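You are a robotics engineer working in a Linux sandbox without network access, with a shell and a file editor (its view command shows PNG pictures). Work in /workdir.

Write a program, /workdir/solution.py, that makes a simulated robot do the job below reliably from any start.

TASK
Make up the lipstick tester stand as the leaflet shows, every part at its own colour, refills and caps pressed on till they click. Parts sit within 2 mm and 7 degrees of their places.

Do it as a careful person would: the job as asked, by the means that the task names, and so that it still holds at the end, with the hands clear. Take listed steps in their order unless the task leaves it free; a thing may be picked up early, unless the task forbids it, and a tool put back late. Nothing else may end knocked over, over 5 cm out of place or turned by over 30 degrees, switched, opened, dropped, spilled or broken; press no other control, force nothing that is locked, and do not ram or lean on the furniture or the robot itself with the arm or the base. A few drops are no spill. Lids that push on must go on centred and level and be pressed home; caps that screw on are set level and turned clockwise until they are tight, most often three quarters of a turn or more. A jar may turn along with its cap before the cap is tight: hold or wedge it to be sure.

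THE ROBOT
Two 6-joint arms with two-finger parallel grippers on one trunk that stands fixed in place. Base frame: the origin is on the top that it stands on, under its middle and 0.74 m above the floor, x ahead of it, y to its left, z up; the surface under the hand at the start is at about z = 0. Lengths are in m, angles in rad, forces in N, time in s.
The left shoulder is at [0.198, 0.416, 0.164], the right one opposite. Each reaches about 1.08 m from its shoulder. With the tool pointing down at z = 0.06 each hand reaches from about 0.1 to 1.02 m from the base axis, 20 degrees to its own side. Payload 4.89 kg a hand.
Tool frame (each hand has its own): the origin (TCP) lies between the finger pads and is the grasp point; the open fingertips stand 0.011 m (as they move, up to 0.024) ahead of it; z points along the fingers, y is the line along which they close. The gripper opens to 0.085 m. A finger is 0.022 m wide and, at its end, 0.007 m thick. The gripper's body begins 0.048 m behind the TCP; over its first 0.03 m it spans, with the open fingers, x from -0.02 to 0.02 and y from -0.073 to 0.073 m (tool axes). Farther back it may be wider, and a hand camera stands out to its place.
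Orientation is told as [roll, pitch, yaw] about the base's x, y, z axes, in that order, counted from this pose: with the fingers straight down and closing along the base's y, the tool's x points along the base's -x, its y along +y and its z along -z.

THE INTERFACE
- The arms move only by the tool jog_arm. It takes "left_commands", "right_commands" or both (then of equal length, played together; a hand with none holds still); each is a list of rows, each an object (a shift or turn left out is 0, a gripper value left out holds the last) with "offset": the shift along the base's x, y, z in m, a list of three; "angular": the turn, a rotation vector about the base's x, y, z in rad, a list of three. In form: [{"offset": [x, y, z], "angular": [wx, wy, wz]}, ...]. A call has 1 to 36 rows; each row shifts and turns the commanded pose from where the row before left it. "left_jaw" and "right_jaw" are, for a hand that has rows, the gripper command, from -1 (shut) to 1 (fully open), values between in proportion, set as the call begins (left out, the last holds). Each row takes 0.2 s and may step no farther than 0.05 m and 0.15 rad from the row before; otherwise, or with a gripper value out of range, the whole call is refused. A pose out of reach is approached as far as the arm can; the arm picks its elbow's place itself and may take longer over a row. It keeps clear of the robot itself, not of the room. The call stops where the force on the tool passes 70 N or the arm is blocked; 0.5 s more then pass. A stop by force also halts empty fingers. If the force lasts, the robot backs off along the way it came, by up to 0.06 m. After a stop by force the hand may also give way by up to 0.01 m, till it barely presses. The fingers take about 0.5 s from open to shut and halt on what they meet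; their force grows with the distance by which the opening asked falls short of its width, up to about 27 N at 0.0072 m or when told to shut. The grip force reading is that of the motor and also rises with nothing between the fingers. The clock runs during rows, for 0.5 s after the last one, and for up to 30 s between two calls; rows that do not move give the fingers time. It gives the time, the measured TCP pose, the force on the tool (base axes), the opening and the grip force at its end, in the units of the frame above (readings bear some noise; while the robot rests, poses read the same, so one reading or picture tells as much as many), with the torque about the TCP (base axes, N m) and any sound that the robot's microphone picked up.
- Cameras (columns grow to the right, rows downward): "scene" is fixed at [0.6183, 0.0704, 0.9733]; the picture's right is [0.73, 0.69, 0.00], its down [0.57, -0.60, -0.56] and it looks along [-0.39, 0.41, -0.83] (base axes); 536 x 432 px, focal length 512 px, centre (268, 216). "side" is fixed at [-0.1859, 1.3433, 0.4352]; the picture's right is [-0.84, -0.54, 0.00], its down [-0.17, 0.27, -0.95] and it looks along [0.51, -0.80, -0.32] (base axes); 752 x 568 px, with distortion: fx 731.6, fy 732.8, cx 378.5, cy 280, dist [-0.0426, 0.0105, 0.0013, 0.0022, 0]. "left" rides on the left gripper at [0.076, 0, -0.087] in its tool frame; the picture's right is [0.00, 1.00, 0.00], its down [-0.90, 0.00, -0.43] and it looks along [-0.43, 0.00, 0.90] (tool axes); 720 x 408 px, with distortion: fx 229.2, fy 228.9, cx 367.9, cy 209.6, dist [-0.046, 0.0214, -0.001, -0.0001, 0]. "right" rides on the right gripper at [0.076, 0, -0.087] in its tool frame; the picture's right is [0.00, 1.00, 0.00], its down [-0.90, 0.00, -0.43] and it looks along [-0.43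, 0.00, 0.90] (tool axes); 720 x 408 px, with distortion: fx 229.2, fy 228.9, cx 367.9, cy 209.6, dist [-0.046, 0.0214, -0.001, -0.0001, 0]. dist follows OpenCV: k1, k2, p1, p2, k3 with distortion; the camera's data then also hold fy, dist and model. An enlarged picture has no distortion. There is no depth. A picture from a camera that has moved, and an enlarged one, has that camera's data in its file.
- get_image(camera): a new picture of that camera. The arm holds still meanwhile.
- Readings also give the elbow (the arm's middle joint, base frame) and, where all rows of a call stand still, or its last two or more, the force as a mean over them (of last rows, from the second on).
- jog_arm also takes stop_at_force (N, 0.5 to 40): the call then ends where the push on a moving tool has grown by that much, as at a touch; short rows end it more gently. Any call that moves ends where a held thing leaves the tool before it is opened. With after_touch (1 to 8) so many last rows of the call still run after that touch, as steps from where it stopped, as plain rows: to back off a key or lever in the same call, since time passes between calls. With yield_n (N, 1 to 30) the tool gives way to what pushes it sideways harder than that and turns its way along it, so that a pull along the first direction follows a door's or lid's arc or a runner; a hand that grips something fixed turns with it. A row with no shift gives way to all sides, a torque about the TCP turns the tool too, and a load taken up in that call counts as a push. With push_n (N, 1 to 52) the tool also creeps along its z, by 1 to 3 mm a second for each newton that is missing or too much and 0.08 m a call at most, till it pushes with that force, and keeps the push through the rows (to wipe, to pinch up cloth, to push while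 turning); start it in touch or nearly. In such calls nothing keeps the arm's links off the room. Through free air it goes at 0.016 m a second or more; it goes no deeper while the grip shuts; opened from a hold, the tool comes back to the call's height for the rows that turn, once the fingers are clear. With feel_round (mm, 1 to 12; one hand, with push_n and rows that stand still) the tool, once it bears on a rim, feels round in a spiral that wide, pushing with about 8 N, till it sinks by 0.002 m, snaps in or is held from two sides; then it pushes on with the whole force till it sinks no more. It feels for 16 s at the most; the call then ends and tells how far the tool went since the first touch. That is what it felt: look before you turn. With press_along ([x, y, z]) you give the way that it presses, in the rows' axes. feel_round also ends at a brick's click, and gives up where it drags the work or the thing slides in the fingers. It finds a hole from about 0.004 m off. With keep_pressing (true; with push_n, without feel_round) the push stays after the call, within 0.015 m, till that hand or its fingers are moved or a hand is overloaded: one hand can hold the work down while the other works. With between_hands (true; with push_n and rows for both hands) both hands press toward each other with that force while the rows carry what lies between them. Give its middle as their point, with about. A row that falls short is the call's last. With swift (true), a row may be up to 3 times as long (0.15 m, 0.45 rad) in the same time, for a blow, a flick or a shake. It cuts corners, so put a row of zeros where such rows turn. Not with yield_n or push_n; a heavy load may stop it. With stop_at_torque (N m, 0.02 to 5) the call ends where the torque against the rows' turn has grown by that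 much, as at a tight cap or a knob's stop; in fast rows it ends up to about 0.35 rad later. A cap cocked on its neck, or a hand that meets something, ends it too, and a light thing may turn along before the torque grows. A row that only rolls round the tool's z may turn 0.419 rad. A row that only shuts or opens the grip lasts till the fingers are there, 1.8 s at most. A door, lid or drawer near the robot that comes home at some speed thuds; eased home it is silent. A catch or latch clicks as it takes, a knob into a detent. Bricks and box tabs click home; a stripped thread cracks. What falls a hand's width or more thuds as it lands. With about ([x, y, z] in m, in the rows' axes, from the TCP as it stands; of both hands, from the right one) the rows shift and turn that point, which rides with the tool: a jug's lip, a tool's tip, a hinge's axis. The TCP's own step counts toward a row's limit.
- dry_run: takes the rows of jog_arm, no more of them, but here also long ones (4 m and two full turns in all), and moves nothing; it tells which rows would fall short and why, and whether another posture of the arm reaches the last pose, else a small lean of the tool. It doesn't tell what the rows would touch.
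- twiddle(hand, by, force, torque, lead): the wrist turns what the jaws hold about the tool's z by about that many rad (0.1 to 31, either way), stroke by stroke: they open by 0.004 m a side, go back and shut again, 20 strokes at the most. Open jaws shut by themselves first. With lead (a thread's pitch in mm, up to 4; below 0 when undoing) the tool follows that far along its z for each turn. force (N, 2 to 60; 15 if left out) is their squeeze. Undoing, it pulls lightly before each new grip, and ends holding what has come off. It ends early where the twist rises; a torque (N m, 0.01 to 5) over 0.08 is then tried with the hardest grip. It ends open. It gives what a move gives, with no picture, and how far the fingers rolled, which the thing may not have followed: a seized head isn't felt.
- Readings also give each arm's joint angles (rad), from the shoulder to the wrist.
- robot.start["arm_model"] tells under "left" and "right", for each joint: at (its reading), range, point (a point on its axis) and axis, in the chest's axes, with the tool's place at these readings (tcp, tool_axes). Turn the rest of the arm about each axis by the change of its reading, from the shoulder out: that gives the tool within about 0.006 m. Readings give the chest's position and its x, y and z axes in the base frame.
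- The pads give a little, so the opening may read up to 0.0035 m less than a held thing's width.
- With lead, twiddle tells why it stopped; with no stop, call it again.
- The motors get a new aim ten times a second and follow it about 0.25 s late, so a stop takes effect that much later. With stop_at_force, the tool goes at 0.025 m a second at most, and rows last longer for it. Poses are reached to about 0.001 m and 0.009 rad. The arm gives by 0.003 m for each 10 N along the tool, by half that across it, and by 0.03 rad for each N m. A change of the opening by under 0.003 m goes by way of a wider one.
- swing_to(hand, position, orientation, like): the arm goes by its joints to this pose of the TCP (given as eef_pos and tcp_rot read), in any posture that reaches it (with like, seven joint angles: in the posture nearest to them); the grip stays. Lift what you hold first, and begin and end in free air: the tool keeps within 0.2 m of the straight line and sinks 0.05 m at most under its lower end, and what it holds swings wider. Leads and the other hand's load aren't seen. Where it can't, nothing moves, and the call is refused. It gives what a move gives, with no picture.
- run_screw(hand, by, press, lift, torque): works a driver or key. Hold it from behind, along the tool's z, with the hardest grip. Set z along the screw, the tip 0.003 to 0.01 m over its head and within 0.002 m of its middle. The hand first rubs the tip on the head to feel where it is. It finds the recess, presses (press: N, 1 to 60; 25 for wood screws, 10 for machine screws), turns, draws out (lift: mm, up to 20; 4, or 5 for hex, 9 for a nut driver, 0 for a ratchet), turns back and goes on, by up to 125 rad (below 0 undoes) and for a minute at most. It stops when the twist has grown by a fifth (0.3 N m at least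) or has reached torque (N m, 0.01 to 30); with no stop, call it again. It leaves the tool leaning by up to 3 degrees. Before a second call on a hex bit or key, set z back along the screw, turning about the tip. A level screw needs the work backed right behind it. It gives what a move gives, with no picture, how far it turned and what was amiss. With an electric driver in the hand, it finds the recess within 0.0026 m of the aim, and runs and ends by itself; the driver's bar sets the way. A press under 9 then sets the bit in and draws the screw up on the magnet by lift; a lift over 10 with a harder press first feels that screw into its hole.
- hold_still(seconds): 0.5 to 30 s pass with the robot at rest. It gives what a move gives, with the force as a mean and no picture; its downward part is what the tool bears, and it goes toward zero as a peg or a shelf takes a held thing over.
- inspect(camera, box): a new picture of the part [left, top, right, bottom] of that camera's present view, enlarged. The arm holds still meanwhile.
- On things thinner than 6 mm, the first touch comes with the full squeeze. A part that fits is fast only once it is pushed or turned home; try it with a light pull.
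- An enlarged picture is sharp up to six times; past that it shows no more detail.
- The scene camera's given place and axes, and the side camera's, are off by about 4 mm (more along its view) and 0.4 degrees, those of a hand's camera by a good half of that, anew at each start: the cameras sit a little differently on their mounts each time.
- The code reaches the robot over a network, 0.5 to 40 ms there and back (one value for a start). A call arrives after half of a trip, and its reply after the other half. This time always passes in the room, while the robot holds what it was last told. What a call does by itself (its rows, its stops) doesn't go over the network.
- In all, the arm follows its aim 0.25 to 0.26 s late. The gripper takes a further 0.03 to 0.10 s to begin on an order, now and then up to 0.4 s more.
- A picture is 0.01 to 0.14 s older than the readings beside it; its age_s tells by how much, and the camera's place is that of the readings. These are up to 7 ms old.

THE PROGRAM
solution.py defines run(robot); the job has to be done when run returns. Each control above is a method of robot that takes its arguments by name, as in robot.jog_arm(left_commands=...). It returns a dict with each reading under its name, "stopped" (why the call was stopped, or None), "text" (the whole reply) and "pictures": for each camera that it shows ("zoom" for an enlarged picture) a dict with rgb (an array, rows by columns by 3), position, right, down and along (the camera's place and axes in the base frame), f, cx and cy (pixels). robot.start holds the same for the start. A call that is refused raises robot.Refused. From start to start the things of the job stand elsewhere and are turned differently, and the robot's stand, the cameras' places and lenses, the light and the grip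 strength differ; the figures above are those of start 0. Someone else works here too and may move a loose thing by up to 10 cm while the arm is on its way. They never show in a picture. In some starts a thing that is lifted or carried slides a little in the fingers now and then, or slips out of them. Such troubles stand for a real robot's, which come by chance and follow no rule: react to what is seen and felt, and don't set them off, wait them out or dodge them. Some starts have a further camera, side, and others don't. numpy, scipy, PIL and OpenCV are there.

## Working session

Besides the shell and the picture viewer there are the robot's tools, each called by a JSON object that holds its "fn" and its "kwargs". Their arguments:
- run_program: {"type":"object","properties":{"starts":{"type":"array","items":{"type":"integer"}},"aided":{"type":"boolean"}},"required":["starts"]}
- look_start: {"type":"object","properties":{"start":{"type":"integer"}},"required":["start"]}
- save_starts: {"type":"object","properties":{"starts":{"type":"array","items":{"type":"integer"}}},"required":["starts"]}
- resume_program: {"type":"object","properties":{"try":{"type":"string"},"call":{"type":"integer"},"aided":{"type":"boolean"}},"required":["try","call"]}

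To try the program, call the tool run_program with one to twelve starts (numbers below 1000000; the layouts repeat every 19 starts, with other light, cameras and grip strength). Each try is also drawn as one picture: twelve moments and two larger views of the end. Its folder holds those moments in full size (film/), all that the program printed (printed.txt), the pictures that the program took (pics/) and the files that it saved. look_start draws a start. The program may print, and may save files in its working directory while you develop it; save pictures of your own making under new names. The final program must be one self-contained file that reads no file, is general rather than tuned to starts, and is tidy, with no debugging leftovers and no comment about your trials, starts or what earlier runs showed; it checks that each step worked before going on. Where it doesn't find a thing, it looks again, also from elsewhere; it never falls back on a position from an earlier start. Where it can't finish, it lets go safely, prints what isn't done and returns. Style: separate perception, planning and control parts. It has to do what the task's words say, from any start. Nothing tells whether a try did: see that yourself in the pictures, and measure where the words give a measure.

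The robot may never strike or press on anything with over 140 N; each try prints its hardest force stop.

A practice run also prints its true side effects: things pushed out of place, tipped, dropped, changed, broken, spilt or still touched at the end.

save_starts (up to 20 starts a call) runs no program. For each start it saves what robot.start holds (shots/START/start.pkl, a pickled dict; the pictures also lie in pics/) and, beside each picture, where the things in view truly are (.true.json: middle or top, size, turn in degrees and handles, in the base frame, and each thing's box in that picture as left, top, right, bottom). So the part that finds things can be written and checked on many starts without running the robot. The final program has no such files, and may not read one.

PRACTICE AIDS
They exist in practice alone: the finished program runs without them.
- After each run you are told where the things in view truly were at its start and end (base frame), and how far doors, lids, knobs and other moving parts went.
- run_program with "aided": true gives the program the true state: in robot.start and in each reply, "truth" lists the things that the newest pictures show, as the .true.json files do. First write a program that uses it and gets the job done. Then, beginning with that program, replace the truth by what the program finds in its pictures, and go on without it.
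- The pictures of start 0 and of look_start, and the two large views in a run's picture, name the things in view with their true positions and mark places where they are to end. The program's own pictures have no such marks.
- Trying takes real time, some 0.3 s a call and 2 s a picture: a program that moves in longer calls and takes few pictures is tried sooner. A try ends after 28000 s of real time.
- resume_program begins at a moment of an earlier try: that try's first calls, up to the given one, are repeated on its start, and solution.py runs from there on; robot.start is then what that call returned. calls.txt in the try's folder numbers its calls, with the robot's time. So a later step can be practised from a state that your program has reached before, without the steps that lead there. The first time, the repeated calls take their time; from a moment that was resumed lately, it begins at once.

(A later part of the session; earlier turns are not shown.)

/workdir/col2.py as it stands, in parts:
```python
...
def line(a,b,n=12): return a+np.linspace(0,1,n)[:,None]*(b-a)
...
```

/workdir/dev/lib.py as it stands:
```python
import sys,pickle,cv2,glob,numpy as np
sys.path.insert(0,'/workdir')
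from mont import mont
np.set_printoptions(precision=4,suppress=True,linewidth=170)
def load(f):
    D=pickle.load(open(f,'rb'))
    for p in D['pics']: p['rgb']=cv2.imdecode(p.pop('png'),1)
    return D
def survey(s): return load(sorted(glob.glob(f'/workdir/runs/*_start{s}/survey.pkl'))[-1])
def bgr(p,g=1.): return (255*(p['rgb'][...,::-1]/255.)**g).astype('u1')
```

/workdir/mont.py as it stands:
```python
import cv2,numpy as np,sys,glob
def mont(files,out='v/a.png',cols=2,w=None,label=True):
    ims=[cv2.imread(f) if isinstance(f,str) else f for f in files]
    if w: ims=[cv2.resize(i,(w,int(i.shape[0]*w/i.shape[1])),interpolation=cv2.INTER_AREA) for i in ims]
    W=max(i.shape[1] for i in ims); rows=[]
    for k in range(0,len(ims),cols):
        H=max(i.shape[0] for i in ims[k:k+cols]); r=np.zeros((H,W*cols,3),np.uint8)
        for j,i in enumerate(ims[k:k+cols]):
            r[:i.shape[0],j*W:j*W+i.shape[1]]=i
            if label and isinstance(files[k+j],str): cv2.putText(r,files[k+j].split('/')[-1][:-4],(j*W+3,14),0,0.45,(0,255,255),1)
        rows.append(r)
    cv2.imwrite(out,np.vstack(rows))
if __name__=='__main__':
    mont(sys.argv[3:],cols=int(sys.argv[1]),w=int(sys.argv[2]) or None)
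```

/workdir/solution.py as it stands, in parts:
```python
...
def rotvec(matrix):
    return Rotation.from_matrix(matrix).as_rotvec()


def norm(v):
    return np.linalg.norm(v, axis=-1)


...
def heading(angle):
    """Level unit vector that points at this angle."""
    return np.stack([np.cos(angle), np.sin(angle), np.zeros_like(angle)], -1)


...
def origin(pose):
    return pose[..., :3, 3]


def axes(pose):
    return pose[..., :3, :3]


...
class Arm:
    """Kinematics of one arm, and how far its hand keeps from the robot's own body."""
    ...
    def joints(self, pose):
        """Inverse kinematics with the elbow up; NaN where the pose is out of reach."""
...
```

```bash
cd /workdir; python3 - <<'E'
import sys; sys.path.insert(0,'dev')
from lib import *
from solution import *
a=0.6; B=np.array([heading(a),heading(a+np.pi/2),Z])
for s in (13,):
    D=pickle.load(open(f'runs/010_start{s}/survey.pkl','rb')); arm=Arm('left',D['start'])
    for t,c,p,q,f in D['log'][15:48]:
        print('%-6s'%t,q,(1000*(arm.joints(p)-q)).round(1),(1000*B@(origin(p)-origin(c))).round(1),(1000*rotvec(axes(p)@axes(c).T)).round(1),f)
for s in (7,10,13,16):
    D=pickle.load(open(f'runs/010_start{s}/survey.pkl','rb')); arm=Arm('left',D['start'])
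    E=np.array([B@(origin(p)-origin(c)) for t,c,p,q,f in D['log'][17:52]])*1000
    print(s,E.mean(0),E.std(0),[round(np.corrcoef(E[1:,k],E[:-1,k])[0,1],2) for k in range(3)])
    print(np.array([axes(p['tool']).T@(p['position']-origin(p['tool'])) for p in D['pics'][4:19]]).std(0)*1000)
E
```

```text
hover  [-1.068 -0.557  2.183  1.628  1.571 -2.044] [0.7 0.3 0.4 1.4 0.7 0.7] [-1.   1.   1.1] [ 2.8 -0.5 -5.2] [0.6, -0.5, -0.1]
down   [-1.066 -0.529  2.33   1.801  1.569 -2.04 ] [ 0.3 -0.1 -0.1  1.6  0.9  0.3] [-0.7  0.2 -0.4] [ 1.1 -1.7 -3.2] [0.9, -0.7, -0.2]
tan    [-1.07  -0.531  2.33   1.803  1.569 -2.044] [ 1.2  2.1  0.1 -0.   0.9  1.2] [-0.6  0.6 -0.5] [ 1.1 -1.7 -3.2] [1.1, 0.4, 0.1]
tan    [-1.073 -0.529  2.33   1.803  1.569 -2.047] [ 0.4  0.2 -0.5 -0.5  0.9  0.4] [-0.6  1.1 -0.3] [ 1.1 -1.7 -3.2] [-0.1, 0.9, -0.4]
tan    [-1.075 -0.525  2.328  1.805  1.569 -2.049] [ 1.7  1.1 -0.4  0.5  0.9  1.7] [ 0.8  1.4 -0.4] [ 1.1 -1.7 -3.2] [-0.4, -0.2, 0.2]
tan    [-1.075 -0.525  2.328  1.805  1.569 -2.049] [ 1.9  0.9 -0.3  0.4  0.9  1.9] [ 0.7  0.8 -0.4] [ 1.1 -1.7 -3.2] [-0.7, -0.4, -0.4]
tan    [-1.073 -0.525  2.328  1.805  1.569 -2.049] [-0.3  1.1 -0.4  0.5  0.9  1.7] [ 0.8  0.2 -0.4] [ 1.1 -1.7 -3.2] [0.0, 0.1, 0.1]
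tan    [-1.082 -0.529  2.33   1.803  1.569 -2.056] [ 1.4  1.7 -0.1  1.4  0.9  1.4] [-0.3  1.3 -0.7] [ 1.1 -1.7 -3.2] [0.2, -0.3, 0.3]
tan    [-1.084 -0.527  2.33   1.805  1.569 -2.058] [ 1.   1.  -1.4 -0.7  0.9  1. ] [ 0.1  1.7 -0.4] [ 1.1 -1.7 -3.2] [-0.5, 0.4, -0.5]
tan    [-1.08  -0.527  2.327  1.801  1.569 -2.054] [ 0.2 -0.  -0.1  0.7  0.9  0.2] [0.  1.2 0.4] [ 1.1 -1.7 -3.2] [-0.1, -0.3, 0.1]
tan    [-1.077 -0.527  2.328  1.801  1.569 -2.051] [ 1.1  0.2 -1.2  0.8  0.9  1.1] [0.1 0.7 0.4] [ 1.1 -1.7 -3.2] [0.7, -1.1, -0.4]
tan    [-1.072 -0.525  2.323  1.801  1.569 -2.046] [ 0.7  0.1  0.3 -0.8  0.9  0.7] [0.9 0.3 1.4] [ 1.1 -1.7 -3.2] [0.3, -0.1, 0.3]
tan    [-1.072 -0.525  2.323  1.801  1.569 -2.046] [ 0.7  0.   0.1 -1.1  0.9  0.7] [0.9 0.9 1.5] [ 1.1 -1.7 -3.2] [-0.1, -0.4, -0.8]
tan    [-1.066 -0.529  2.325  1.799  1.569 -2.042] [-1.1  2.3 -0.1  1.   0.9  0.9] [ 0.3 -0.1  1.1] [ 1.1 -1.7 -3.2] [-0.9, 0.9, -0.6]
tan    [-1.065 -0.527  2.327  1.801  1.569 -2.04 ] [-0.6  0.2 -0.7  0.3  0.9  0.4] [0.2 0.  0.6] [ 1.1 -1.7 -3.2] [1.3, 0.6, -0.1]
tan    [-1.065 -0.527  2.328  1.805  1.569 -2.04 ] [0.2 2.1 0.3 0.2 0.9 1.2] [ 0.5  0.5 -0.5] [ 1.1 -1.7 -3.2] [1.1, 0.0, 0.5]
rad    [-1.063 -0.524  2.327  1.806  1.569 -2.037] [ 0.3  1.9 -0.4  0.2  0.9  0.3] [ 0.7  0.3 -0.3] [ 1.1 -1.7 -3.2] [-0.1, -0.3, 0.7]
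rad    [-1.063 -0.524  2.328  1.806  1.569 -2.039] [-0.   1.6 -1.3  0.1  0.9  2. ] [ 0.   0.4 -0.3] [ 1.1 -1.7 -3.2] [0.3, 0.0, 0.1]
rad    [-1.059 -0.517  2.325  1.81   1.569 -2.035] [-0.1  0.7 -0.7 -0.3  0.9  1.9] [ 1.1  0.1 -0.4] [ 1.1 -1.7 -3.2] [-0.7, -1.3, -0.8]
rad    [-1.061 -0.518  2.325  1.81   1.569 -2.035] [ 1.6  1.4 -0.6 -0.4  0.9  1.6] [ 0.5  0.1 -0.4] [ 1.1 -1.7 -3.2] [-0.3, -0.4, -0.2]
rad    [-1.059 -0.518  2.323  1.806  1.569 -2.035] [-0.3  0.3 -1.3 -0.2  0.9  1.7] [-0.2  0.   0.8] [ 1.1 -1.7 -3.2] [-0.8, 0.0, -1.1]
rad    [-1.063 -0.518  2.323  1.806  1.569 -2.039] [-0.7  0.9 -0.8  0.9  0.9  1.3] [-0.7  1.4  0.5] [ 1.1 -1.7 -3.2] [0.9, 0.0, -0.2]
rad    [-1.061 -0.515  2.321  1.808  1.569 -2.035] [ 1.   2.2 -0.7  1.3  0.9  1. ] [-0.1  0.9  0.5] [ 1.1 -1.7 -3.2] [-0.4, 0.2, 0.2]
rad    [-1.061 -0.513  2.323  1.812  1.569 -2.035] [-0.9  0.5  0.1  0.3  0.9 -0.9] [ 0.4  1.4 -0.6] [ 1.1 -1.7 -3.2] [-0.2, 0.0, 0.0]
rad    [-1.063 -0.517  2.325  1.81   1.569 -2.039] [-0.3 -0.3  0.4  1.7 -0.   1.7] [ 0.1  1.2 -0.5] [ 2.3 -3.3 -3.2] [-0.4, -0.1, -0.3]
rad    [-1.059 -0.518  2.323  1.806  1.569 -2.035] [-0.6  1.  -0.5  1.2  0.9  1.4] [0.5 0.2 0.4] [ 1.1 -1.7 -3.2] [0.0, 0.2, -0.8]
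rad    [-1.063 -0.522  2.325  1.805  1.569 -2.037] [ 1.7  0.9 -1.  -0.3  0.9  1.7] [-0.   0.1  0.5] [ 1.1 -1.7 -3.2] [-0.1, -0.5, -0.2]
rad    [-1.061 -0.522  2.325  1.805  1.569 -2.037] [-0.3  0.9 -1.  -0.3  0.9  1.7] [0.6 0.1 0.5] [ 1.1 -1.7 -3.2] [0.3, -0.1, -0.2]
rad    [-1.065 -0.525  2.327  1.803  1.569 -2.039] [ 1.7  0.3 -1.4 -0.3  0.9  1.7] [0.2 0.2 0.5] [ 1.1 -1.7 -3.2] [1.1, 0.1, -0.1]
rad    [-1.066 -0.529  2.328  1.801  1.569 -2.04 ] [ 0.5  1.7 -1.   0.5  0.9  0.5] [-0.   0.5  0.4] [ 1.1 -1.7 -3.2] [-0.2, 0.3, -0.2]
z      [-1.066 -0.524  2.34   1.819  1.569 -2.04 ] [ 0.   0.2  0.2 -0.8  0.9  0. ] [-0.2  0.5 -0.2] [ 1.1 -1.7 -3.2] [0.3, -0.4, 0.3]
z      [-1.068 -0.52   2.351  1.833  1.569 -2.044] [-0.6  1.1 -0.3  0.5  0.9  1.4] [0.  1.4 0. ] [ 1.1 -1.7 -3.2] [-0.3, 0.6, 0.7]
z      [-1.068 -0.517  2.363  1.848  1.569 -2.044] [ 0.1  2.3 -1.2  0.8  0.9  2.1] [-0.   1.2  0.1] [ 1.1 -1.7 -3.2] [0.1, 0.5, 0.5]
7 [0.1801 0.6726 0.4   ] [0.6776 0.4836 0.5093] [np.float64(0.72), np.float64(0.5), np.float64(0.4)]
[0.466  0.8101 0.1694]
10 [ 0.0495  0.4158 -0.2457] [0.3385 0.3674 0.408 ] [np.float64(0.36), np.float64(0.31), np.float64(0.66)]
[0.3835 0.8853 0.1375]
13 [0.1737 0.7289 0.0771] [0.4421 0.54   0.5757] [np.float64(0.31), np.float64(0.45), np.float64(0.59)]
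[0.724  1.2229 0.1161]
16 [ 0.1053  0.4468 -0.3171] [0.4227 0.5539 0.3541] [np.float64(0.42), np.float64(0.58), np.float64(0.75)]
[0.7861 0.7475 0.1668]
```

```bash
cd /workdir; python3 - <<'E'
import sys; sys.path.insert(0,'dev')
from lib import *
from solution import *
for s in (13,):
    D=pickle.load(open(f'runs/010_start{s}/survey.pkl','rb')); arm=Arm('left',D['start'])
    for t,c,p,q,f in D['log'][15:54]:
        print('%-6s'%t,origin(c)*1000,origin(p)*1000,(origin(p)-origin(c))*1000)
    for p,l in zip(D['pics'][4:19],D['log']): print((axes(p['tool']).T@(p['position']-origin(p['tool']))*1000).round(1),(axes(l[1]).T@(p['position']-origin(l[1]))*1000).round(1),p['age_s'])
E
sed -n 1,14p runs/010_start13/calls.txt
```

```text
hover  [307.5007 589.2927 260.    ] [306.1 589.6 261.1] [-1.4007  0.3073  1.1   ]
down   [307.5007 589.2927 200.    ] [306.8 589.1 199.6] [-0.7007 -0.1927 -0.4   ]
tan    [307.1619 589.7879 200.    ] [306.3 589.9 199.5] [-0.8619  0.1121 -0.5   ]
tan    [306.8231 590.2831 200.    ] [305.7 590.9 199.7] [-1.1231  0.6169 -0.3   ]
tan    [306.4843 590.7783 200.    ] [306.3 592.4 199.6] [-0.1843  1.6217 -0.4   ]
tan    [306.1455 591.2735 200.    ] [306.3 592.3 199.6] [ 0.1545  1.0265 -0.4   ]
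tan    [305.8068 591.7687 200.    ] [306.3 592.4 199.6] [ 0.4932  0.6313 -0.4   ]
tan    [305.468 592.264 200.   ] [304.5 593.2 199.3] [-0.968  0.936 -0.7  ]
tan    [305.1292 592.7592 200.    ] [304.3 594.2 199.6] [-0.8292  1.4408 -0.4   ]
tan    [305.468 592.264 200.   ] [304.8 593.3 200.4] [-0.668  1.036  0.4  ]
tan    [305.8068 591.7687 200.    ] [305.5 592.4 200.4] [-0.3068  0.6313  0.4   ]
tan    [306.1455 591.2735 200.    ] [306.7 592.  201.4] [0.5545 0.7265 1.4   ]
tan    [306.4843 590.7783 200.    ] [306.7 592.  201.5] [0.2157 1.2217 1.5   ]
tan    [306.8231 590.2831 200.    ] [307.1 590.4 201.1] [0.2769 0.1169 1.1   ]
tan    [307.1619 589.7879 200.    ] [307.3 589.9 200.6] [0.1381 0.1121 0.6   ]
tan    [307.5007 589.2927 200.    ] [307.6 590.  199.5] [ 0.0993  0.7073 -0.5   ]
rad    [307.9959 589.6315 200.    ] [308.4 590.3 199.7] [ 0.4041  0.6685 -0.3   ]
rad    [308.4911 589.9703 200.    ] [308.3 590.3 199.7] [-0.1911  0.3297 -0.3   ]
rad    [308.9863 590.3091 200.    ] [309.9 591.  199.6] [ 0.9137  0.6909 -0.4   ]
rad    [309.4815 590.6479 200.    ] [309.8 591.  199.6] [ 0.3185  0.3521 -0.4   ]
rad    [309.9767 590.9867 200.    ] [309.8 590.9 200.8] [-0.1767 -0.0867  0.8   ]
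rad    [310.4719 591.3255 200.    ] [309.1 592.1 200.5] [-1.3719  0.7745  0.5   ]
rad    [310.9671 591.6642 200.    ] [310.4 592.4 200.5] [-0.5671  0.7358  0.5   ]
rad    [310.4719 591.3255 200.    ] [310.  592.7 199.4] [-0.4719  1.3745 -0.6   ]
rad    [309.9767 590.9867 200.    ] [309.4 592.  199.5] [-0.5767  1.0133 -0.5   ]
rad    [309.4815 590.6479 200.    ] [309.8 591.1 200.4] [0.3185 0.4521 0.4   ]
rad    [308.9863 590.3091 200.    ] [308.9 590.4 200.5] [-0.0863  0.0909  0.5   ]
rad    [308.4911 589.9703 200.    ] [308.9 590.4 200.5] [0.4089 0.4297 0.5   ]
rad    [307.9959 589.6315 200.    ] [308.  589.9 200.5] [0.0041 0.2685 0.5   ]
rad    [307.5007 589.2927 200.    ] [307.2 589.7 200.4] [-0.3007  0.4073  0.4   ]
z      [307.5007 589.2927 195.    ] [307.  589.6 194.8] [-0.5007  0.3073 -0.2   ]
z      [307.5007 589.2927 190.    ] [306.7 590.5 190. ] [-0.8007  1.2073  0.    ]
z      [307.5007 589.2927 185.    ] [306.8 590.3 185.1] [-0.7007  1.0073  0.1   ]
z      [307.5007 589.2927 180.    ] [306.5 590.2 179.7] [-1.0007  0.9073 -0.3   ]
zslow  [307.5007 589.2927 170.    ] [307.  589.8 170.4] [-0.5007  0.5073  0.4   ]
zslow  [307.5007 589.2927 160.    ] [307.  589.9 159.4] [-0.5007  0.6073 -0.6   ]
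zslow  [307.5007 589.2927 150.    ] [306.5 590.8 149.9] [-1.0007  1.5073 -0.1   ]
wait   [307.5007 589.2927 150.    ] [306.5 590.7 150. ] [-1.0007  1.4073  0.    ]
away   [327.5007 589.2927 180.    ] [325.8 590.9 181.3] [-1.7007  1.6073  1.3   ]
[ 74.7  -1.4 -87.5] [ 75.7  -1.5 -85.7] 0.03
[ 74.1  -0.7 -87.8] [ 73.1  -0.2 -89.4] 0.032
[ 74.3   0.3 -87.4] [ 73.7   0.3 -88.3] 0.043
[ 74.    0.5 -87.5] [ 78.3   1.4 -87.3] 0.045
[ 74.6   1.3 -87.3] [ 78.2   0.9 -88.7] 0.057
[ 75.    1.5 -87.4] [ 75.4  -1.9 -89.6] 0.034
[ 76.    1.4 -87.5] [ 73.7   0.1 -87. ] 0.046
[ 76.4   1.6 -87.5] [ 75.   -0.1 -86.5] 0.023
[ 75.5   1.9 -87.5] [ 75.2  -1.8 -88.4] 0.035
[ 74.5   1.3 -87.5] [ 74.7  -1.4 -88.4] 0.047
[ 74.4   1.  -87.5] [ 75.5  -0.1 -86.1] 0.052
[ 74.   -0.  -87.5] [ 76.7   1.6 -84.8] 0.04
[ 74.3  -1.  -87.5] [ 76.3  -0.1 -89.8] 0.029
[ 74.9  -1.5 -87.5] [ 75.5   0.4 -89.7] 0.041
[ 75.7  -1.7 -87.7] [ 75.9   1.4 -89.3] 0.053
1 3.8 s jog_arm
2 4.9 s jog_arm
3 4.9 s get_image
4 7.4 s jog_arm
5 7.4 s get_image
6 9.2 s jog_arm
7 9.2 s get_image
8 11.7 s jog_arm
9 11.7 s get_image
10 13.4 s jog_arm
11 13.4 s get_image
12 15.2 s jog_arm
13 15.2 s get_image
14 16.9 s jog_arm
```

```bash
cd /workdir; python3 - <<'E'
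import sys; sys.path.insert(0,'dev')
from lib import *
D=survey(12); P=D['pics'][4:19]
mont([bgr(P[i]) for i in (1,2,3,4,5,8,9,10,11,13)],cols=2)
E
```

```text
(no output)
```

View /workdir/v/a.png

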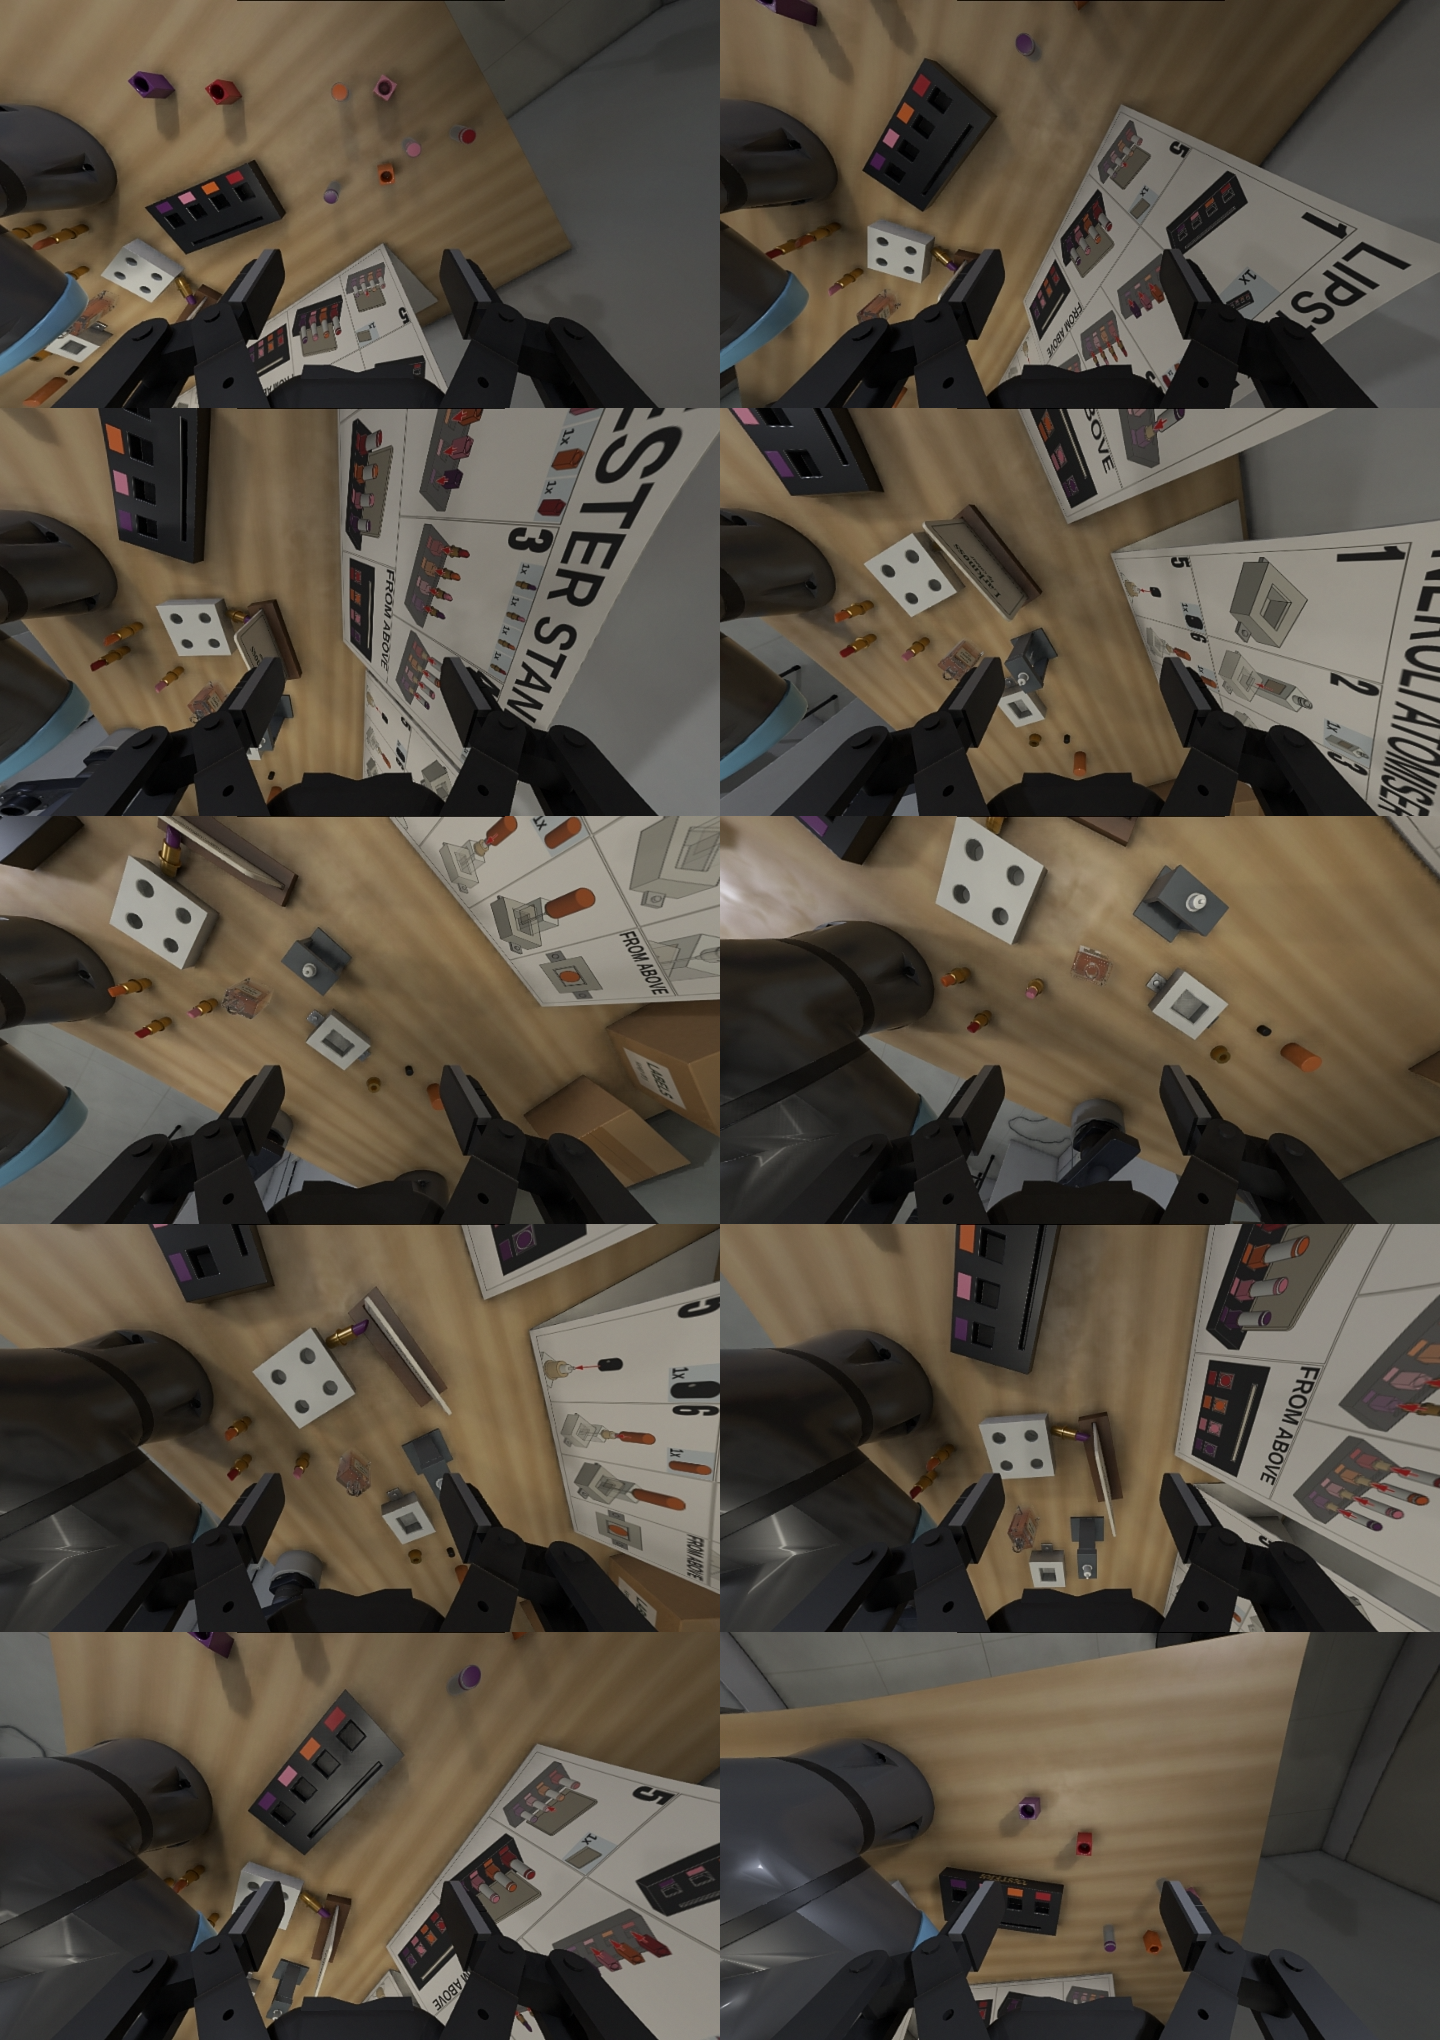

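```bash
cd /workdir; python3 -c "import matplotlib; print(matplotlib.__version__)"; cat > dev/c1.py <<'E'
from lib import *
from solution import *
def proj(p,P):
    R=np.array([p['right'],p['down'],p['along']]).T; c=(P-p['position'])@R; x=c[...,0]/c[...,2]; y=c[...,1]/c[...,2]
    k1,k2,p1,p2,k3=p['dist']; r2=x*x+y*y; g=1+k1*r2+k2*r2*r2
    return np.stack([p['f']*x*g+p['cx'],p['fy']*y*g+p['cy']],-1),c[...,2]
COL=['red','orange','pink','purple']; S=[]; tiles=[]
for s in range(19):
    D=survey(s); P=D['pics'][4:19]; T=D['truth']
    px=np.concatenate([p['rgb'][:230:3,::3].reshape(-1,3) for p in P]).astype(float)+1
    u=np.log(px[:,0]/px[:,1]); v=np.log(px[:,2]/px[:,1]); m=(u>0.05)&(v<-0.15)&(px.sum(1)>150)
    t=np.median(px[m],0); print(s,t,np.median(u[m]).round(2),np.median(v[m]).round(2),P[0]['rgb'].shape,P[0]['f'],[round(float(np.median(np.log((p['rgb'][:230,:,0]+1.)/(p['rgb'][:230,:,1]+1.))[(p['rgb'][:230,:,2]<.8*p['rgb'][:230,:,1])])),2) for p in P[::3]])
    row=[]
    for kind,nm in(('case','%s lipstick case'),('cap','%s-topped cap'),('refill','%s lipstick refill')):
        for c in COL:
            th=T[nm%c]; C=np.array(th['centre']); best=None
            for p in P:
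                uv,d=proj(p,C); off=np.hypot(*(C-p['position'])[:2])
                if 20<uv[0]<700 and 20<uv[1]<225 and d>0:
                    sc=abs(off-0.12)
                    if best is None or sc<best[0]: best=(sc,p,uv)
            x,y=best[2].round().astype(int); row.append(cv2.resize(bgr(best[1])[y-18:y+18,x-18:x+18],(108,108),interpolation=cv2.INTER_CUBIC))
    tiles.append(np.hstack(row))
cv2.imwrite('/workdir/v/a.png',np.vstack(tiles[:19:2]+[tiles[1],tiles[5],tiles[9]]))
E
python3 dev/c1.py
```

```text
0 [144. 120.  90.] 0.17 -0.28 (408, 720, 3) 229.2 [0.16, 0.18, 0.19, 0.18, 0.17]
1 [148. 132. 110.] 0.11 -0.18 (408, 720, 3) 229.2 [0.15, 0.44, 0.15, 0.15, 0.15]
2 [115. 105.  86.] 0.09 -0.19 (408, 720, 3) 229.2 [0.11, 0.12, 0.11, 0.11, 0.11]
3 [128. 117.  97.] 0.09 -0.18 (408, 720, 3) 229.2 [0.12, 0.27, 0.18, 0.12, 0.11]
4 [122. 100.  73.] 0.19 -0.31 (408, 720, 3) 229.2 [0.16, 0.19, 0.2, 0.19, 0.18]
5 [136. 120.  96.] 0.12 -0.23 (408, 720, 3) 229.2 [0.13, 0.13, 0.13, 0.14, 0.13]
6 [112. 100.  80.] 0.11 -0.22 (408, 720, 3) 229.2 [0.11, 0.12, 0.12, 0.12, 0.12]
7 [113. 101.  80.] 0.11 -0.23 (408, 720, 3) 229.2 [0.12, 0.12, 0.12, 0.12, 0.12]
8 [155. 137. 105.] 0.13 -0.26 (408, 720, 3) 229.2 [0.13, 0.14, 0.15, 0.14, 0.14]
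9 [137. 115.  90.] 0.17 -0.25 (408, 720, 3) 229.2 [0.16, 0.17, 0.18, 0.17, 0.17]
10 [140. 119.  86.] 0.16 -0.31 (408, 720, 3) 229.2 [0.13, 0.15, 0.17, 0.16, 0.15]
11 [152. 127. 101.] 0.17 -0.23 (408, 720, 3) 229.2 [0.18, 0.18, 0.19, 0.18, 0.18]
12 [117.  98.  71.] 0.17 -0.31 (408, 720, 3) 229.2 [0.16, 0.17, 0.18, 0.17, 0.17]
13 [144. 118.  89.] 0.19 -0.27 (408, 720, 3) 229.2 [0.17, 0.19, 0.2, 0.19, 0.18]
14 [134. 114.  87.] 0.15 -0.26 (408, 720, 3) 229.2 [0.15, 0.16, 0.17, 0.16, 0.15]
15 [117. 100.  76.] 0.16 -0.27 (408, 720, 3) 229.2 [0.15, 0.16, 0.16, 0.16, 0.16]
16 [141. 117.  91.] 0.18 -0.25 (408, 720, 3) 229.2 [0.17, 0.18, 0.19, 0.19, 0.19]
17 [130. 115.  92.] 0.11 -0.22 (408, 720, 3) 229.2 [0.12, 0.13, 0.13, 0.13, 0.12]
18 [127. 110.  91.] 0.14 -0.19 (408, 720, 3) 229.2 [0.16, 0.17, 0.16, 0.16, 0.16]Traceback (most recent call last):
  File "<string>", line 1, in <module>
    import matplotlib; print(matplotlib.__version__)
    ^^^^^^^^^^^^^^^^^
ModuleNotFoundError: No module named 'matplotlib'
```

View /workdir/v/a.png

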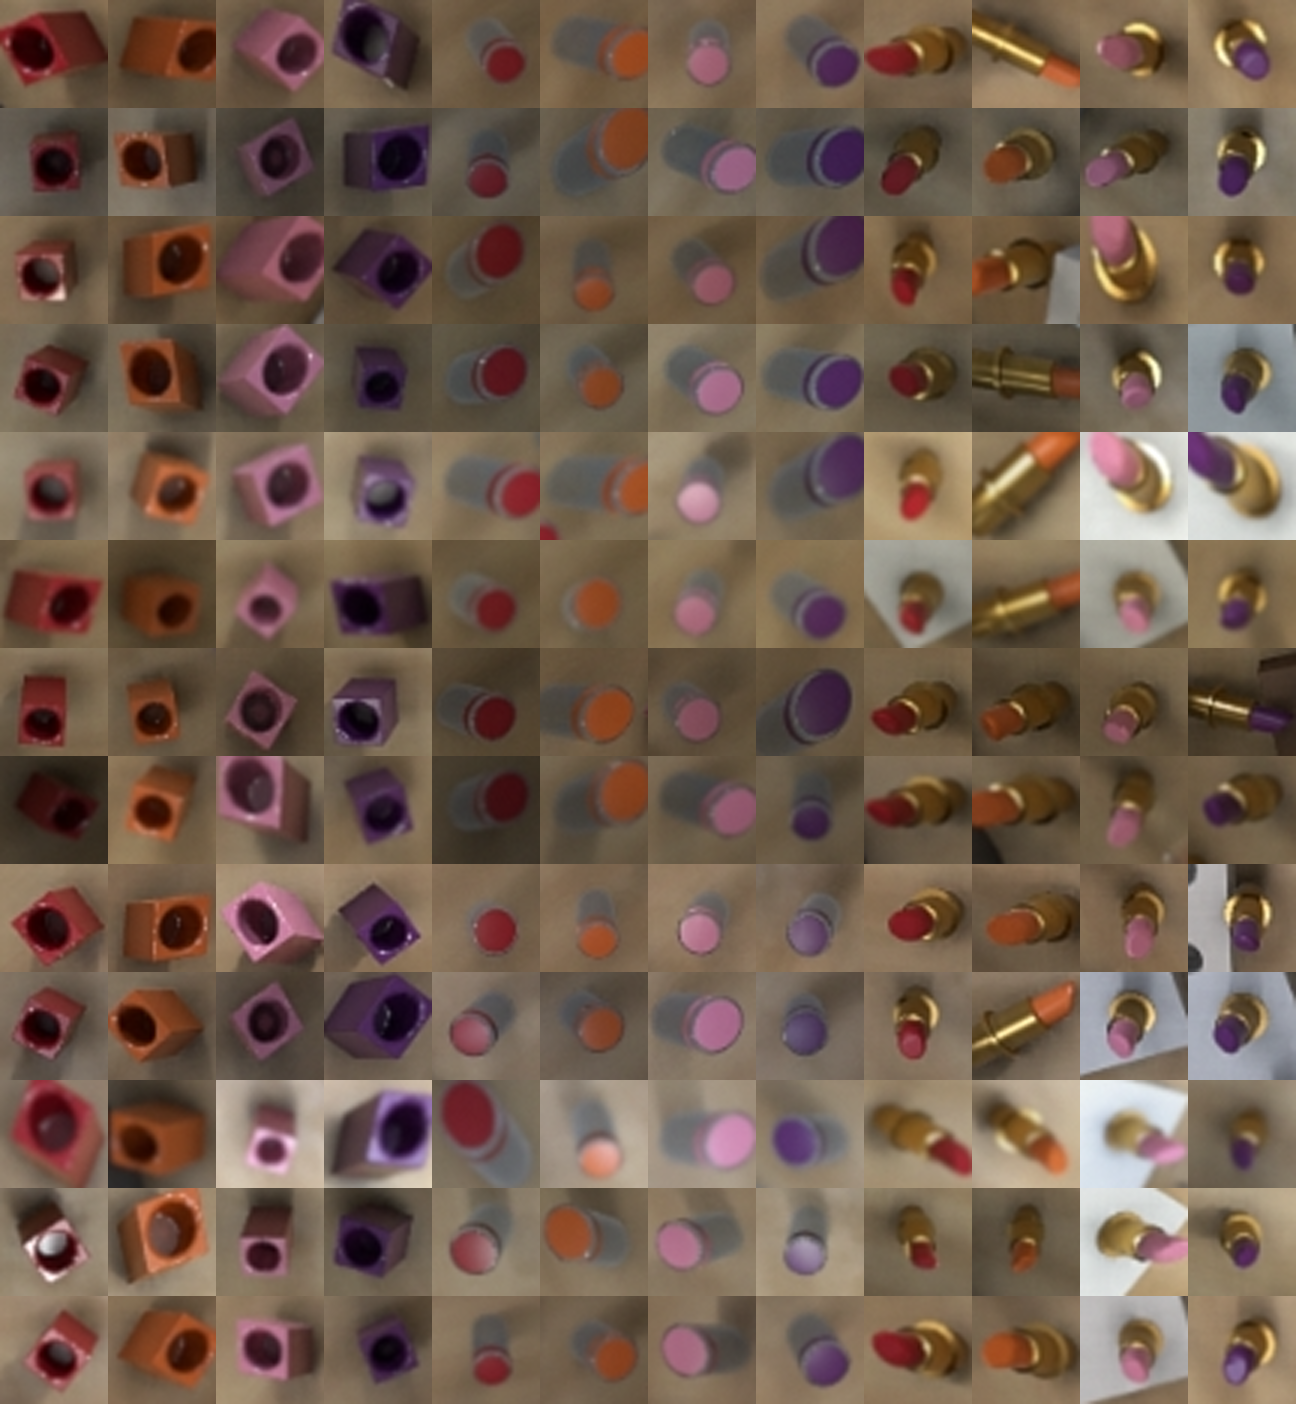

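```bash
cd /workdir; cat > dev/c2.py <<'E'
from lib import *
from solution import *
def proj(p,P):
    R=np.array([p['right'],p['down'],p['along']]).T; c=(P-p['position'])@R; x=c[...,0]/c[...,2]; y=c[...,1]/c[...,2]
    k1,k2,p1,p2,k3=p['dist']; r2=x*x+y*y; g=1+k1*r2+k2*r2*r2
    return np.stack([p['f']*x*g+p['cx'],p['fy']*y*g+p['cy']],-1),c[...,2]
COL=['red','orange','pink','purple']; S=[]
for s in range(19):
    D=survey(s); P=D['pics'][4:19]; T=D['truth']
    px=np.concatenate([p['rgb'][:230:3,::3].reshape(-1,3) for p in P]).astype(float)+1
    u=np.log(px[:,0]/px[:,1]); v=np.log(px[:,2]/px[:,1]); m=(u-v>0.2)&(px.sum(1)>150)
    t=np.median(px[m]/px[m,1:2],0); lum=np.median(px[m,1]); 
    g=(abs(u-v)<0.2)&(px[:,1]>lum*1.2)
    print(s,np.log(t)[[0,2]].round(2),lum,'table/white',np.log(t/np.median(px[g]/px[g,1:2],0))[[0,2]].round(2))
    gain=np.exp([0.17,0,-0.29])/t/lum
    def add(k,C,tag):
        for p in P:
            uv,d=proj(p,C); x,y=uv.round().astype(int)
            if 20<x<700 and 5<y<230 and d>0 and np.linalg.norm(C-p['position'])<0.48: S.append((k,tag,s,*(p['rgb'][y,x]*gain)))
    for k,c in enumerate(COL):
        add(k,np.array(T['%s-topped cap'%c]['centre'])+.024*Z,0)
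        add(k,np.array(T['%s lipstick case'%c]['centre'])+.0*Z,1)
        r=T['%s lipstick refill'%c]
        if r['tilt']<10: add(k,np.array(r['centre'])+.019*Z,2); add(4,np.array(r['centre'])-.012*Z,3)
        add(6,np.array(T['%s-topped cap'%c]['centre'])-.008*Z,5)
        add(5,np.array(T['%s-topped cap'%c]['centre'])*(1,1,0)+[.03,.03,0],4)
    add(7,np.array(T['cream header sign']['centre'])+.04*Z,6)
S=np.array(S); pickle.dump(S,open('/workdir/dev/col.pkl','wb'))
im=np.full((900,1300,3),255,'u1'); C=[(0,0,220),(0,140,255),(255,100,255),(140,0,90),(0,200,200),(0,150,0),(130,130,130),(255,200,0)]
rgb=S[:,3:]; tot=rgb.sum(1)+.05; a=(rgb[:,0]-rgb[:,1])/tot; b=(rgb[:,2]-rgb[:,1])/tot
for g in np.arange(-.4,.81,.1):
    cv2.line(im,(int(200+g*1400),0),(int(200+g*1400),900),(220,220,220)); cv2.line(im,(0,int(520-g*1400)),(1300,int(520-g*1400)),(220,220,220) if abs(g)>.01 else (0,0,0))
cv2.line(im,(200,0),(200,900),(0,0,0))
for k,x,y in zip(S[:,0],a,b): cv2.circle(im,(int(200+x*1400),int(520-y*1400)),2,C[int(k)],-1)
cv2.imwrite('/workdir/v/a.png',im)
for k in range(8): m=S[:,0]==k; print(k,np.percentile(np.degrees(np.arctan2(b,a))[m],[2,10,50,90,98]).round(),np.percentile(np.hypot(a,b)[m],[2,10,50,90]).round(2),np.percentile(tot[m]/3,[2,10,50,90,98]).round(2))
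E
python3 dev/c2.py
```

```text
0 [ 0.17 -0.28] 120.0 table/white [ 0.14 -0.23]
1 [ 0.11 -0.17] 137.0 table/white [ 0.14 -0.21]
2 [ 0.09 -0.19] 105.0 table/white [ 0.14 -0.23]
3 [ 0.09 -0.17] 119.0 table/white [ 0.13 -0.22]
4 [ 0.19 -0.31] 100.0 table/white [ 0.14 -0.24]
5 [ 0.12 -0.23] 119.0 table/white [ 0.16 -0.22]
6 [ 0.11 -0.22] 100.0 table/white [ 0.14 -0.23]
7 [ 0.11 -0.23] 101.0 table/white [ 0.14 -0.23]
8 [ 0.13 -0.25] 137.0 table/white [ 0.13 -0.22]
9 [ 0.16 -0.25] 115.0 table/white [ 0.14 -0.23]
10 [ 0.16 -0.31] 118.0 table/white [ 0.14 -0.24]
11 [ 0.17 -0.22] 127.0 table/white [ 0.13 -0.23]
12 [ 0.17 -0.3 ] 97.0 table/white [ 0.14 -0.24]
13 [ 0.19 -0.27] 118.0 table/white [ 0.14 -0.23]
14 [ 0.15 -0.26] 114.0 table/white [ 0.13 -0.22]
15 [ 0.16 -0.27] 99.0 table/white [ 0.14 -0.24]
16 [ 0.18 -0.25] 117.0 table/white [ 0.14 -0.23]
17 [ 0.11 -0.22] 115.0 table/white [ 0.13 -0.23]
18 [ 0.14 -0.18] 111.0 table/white [ 0.14 -0.22]
0 [-11.  -5.   1.   4.   5.] [0.09 0.27 0.45 0.52] [0.11 0.27 0.48 0.67 0.86]
1 [-29. -28. -26. -18. -11.] [0.14 0.24 0.33 0.38] [0.22 0.34 0.69 0.89 1.04]
2 [-5.  5. 13. 17. 18.] [0.08 0.15 0.18 0.23] [0.24 0.34 1.02 1.32 1.47]
3 [17. 34. 46. 49. 55.] [0.04 0.13 0.25 0.31] [0.07 0.29 0.52 0.78 1.05]
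4 [-60. -58. -52. -39.  13.] [0.13 0.17 0.29 0.32] [0.38 0.46 0.57 0.81 1.2 ]
5 [-57. -56. -52. -27.   4.] [0.08 0.09 0.11 0.13] [0.54 0.69 0.87 1.07 1.17]
6 [-96. -73. -24.  16.  47.] [0.01 0.02 0.06 0.18] [0.49 0.58 0.74 0.95 1.31]
7 [-74. -67. -61. -57. -51.] [0.03 0.03 0.04 0.07] [0.6  0.66 1.17 1.62 1.73]
```

View /workdir/v/a.png

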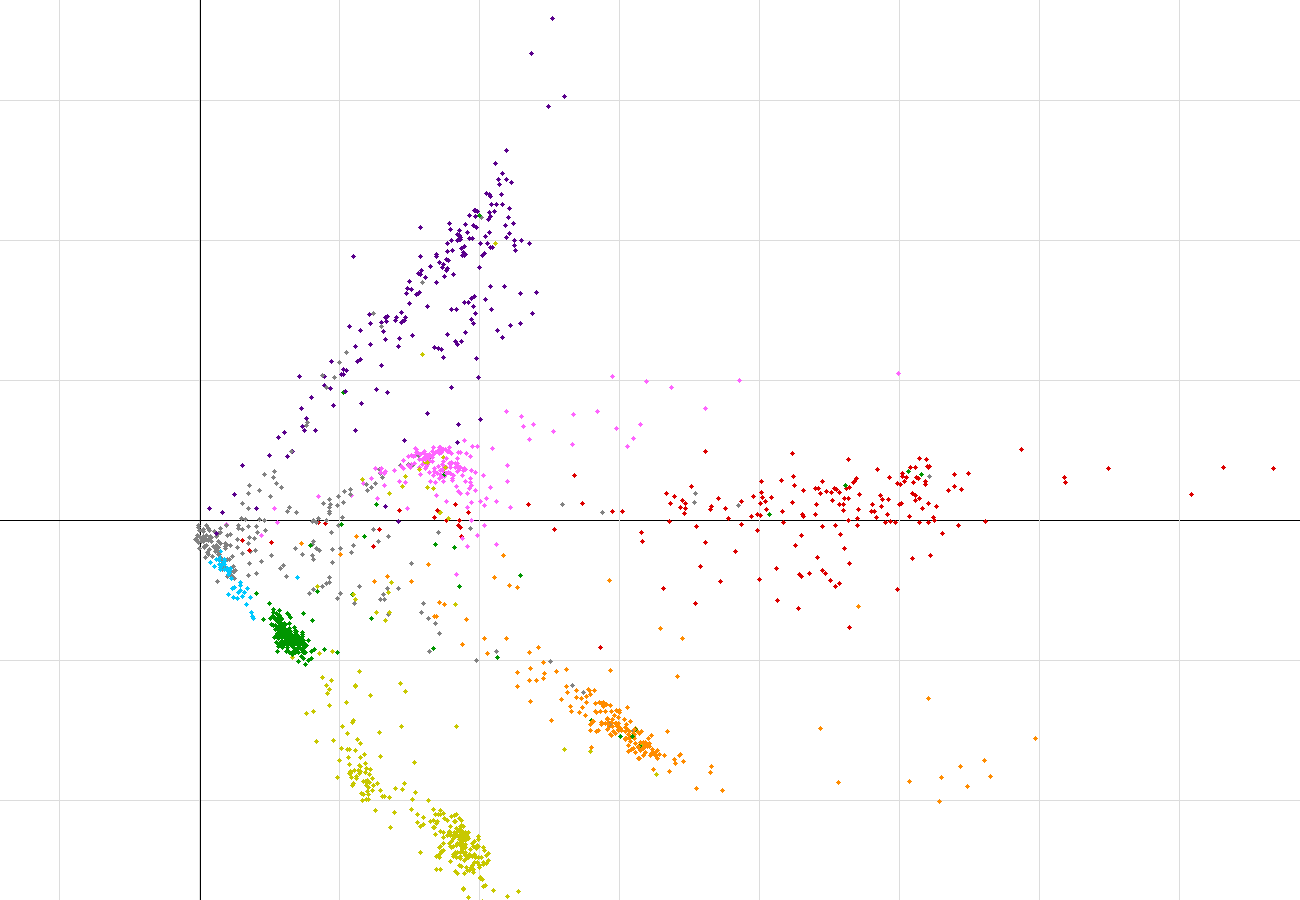

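```bash
cd /workdir; cat > dev/c3.py <<'E'
from lib import *
from solution import *
def ramp(x,a,b): return np.clip((x-a)/(b-a),0,1)
def band(x,a,b,s): return ramp(x,a-s,a+s)*ramp(x,b+s,b-s)
ims=[]
for s,idx in((12,9),(1,3),(8,10),(2,11),(15,3),(18,12)):
    D=survey(s); P=D['pics'][4:19]
    px=np.concatenate([p['rgb'][:230:3,::3].reshape(-1,3) for p in P]).astype(float)+1
    u=np.log(px[:,0]/px[:,1]); v=np.log(px[:,2]/px[:,1]); m=(u-v>0.2)&(px.sum(1)>150)
    t=np.median(px[m]/px[m,1:2],0); lum=np.median(px[m,1]); gain=np.exp([0.17,0,-0.29])/t/lum
    p=P[idx]; f=cv2.GaussianBlur(p['rgb'].astype('f4'),(0,0),.6)*gain; tot=f.sum(-1)+.1
    a=(f[...,0]-f[...,1])/tot; b=(f[...,2]-f[...,1])/tot; h=np.degrees(np.arctan2(b,a)); sat=np.hypot(a,b); L=tot/3
    cl=[(band(h,-14,7,2)*ramp(sat,.2,.28),(0,0,255)),(band(h,-38,-15,2)*ramp(sat,.17,.23),(0,128,255)),(band(h,0,26,3)*band(sat,.1,.3,.025),(255,130,255)),(band(h,28,80,3)*ramp(sat,.06,.11),(200,0,100)),
        (band(h,-75,-40,2)*ramp(sat,.15,.19),(0,255,255)),(band(h,-68,-42,3)*band(sat,.075,.15,.012)*ramp(L,.25,.35),(0,110,0)),(ramp(sat,.07,.05)*ramp(L,.6,.8),(255,255,255)),(band(h,-42,-12,3)*band(sat,.06,.18,.015)*ramp(L,.7,.55),(255,160,0))]
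    o=sum(c[...,None]*np.array(k) for c,k in cl)
    ims+=[np.clip(f[...,::-1]*140,0,255).astype('u1')[:330],np.clip(o,0,255).astype('u1')[:330]]
mont(ims,cols=2)
E
python3 dev/c3.py
```

```text
(no output)
```

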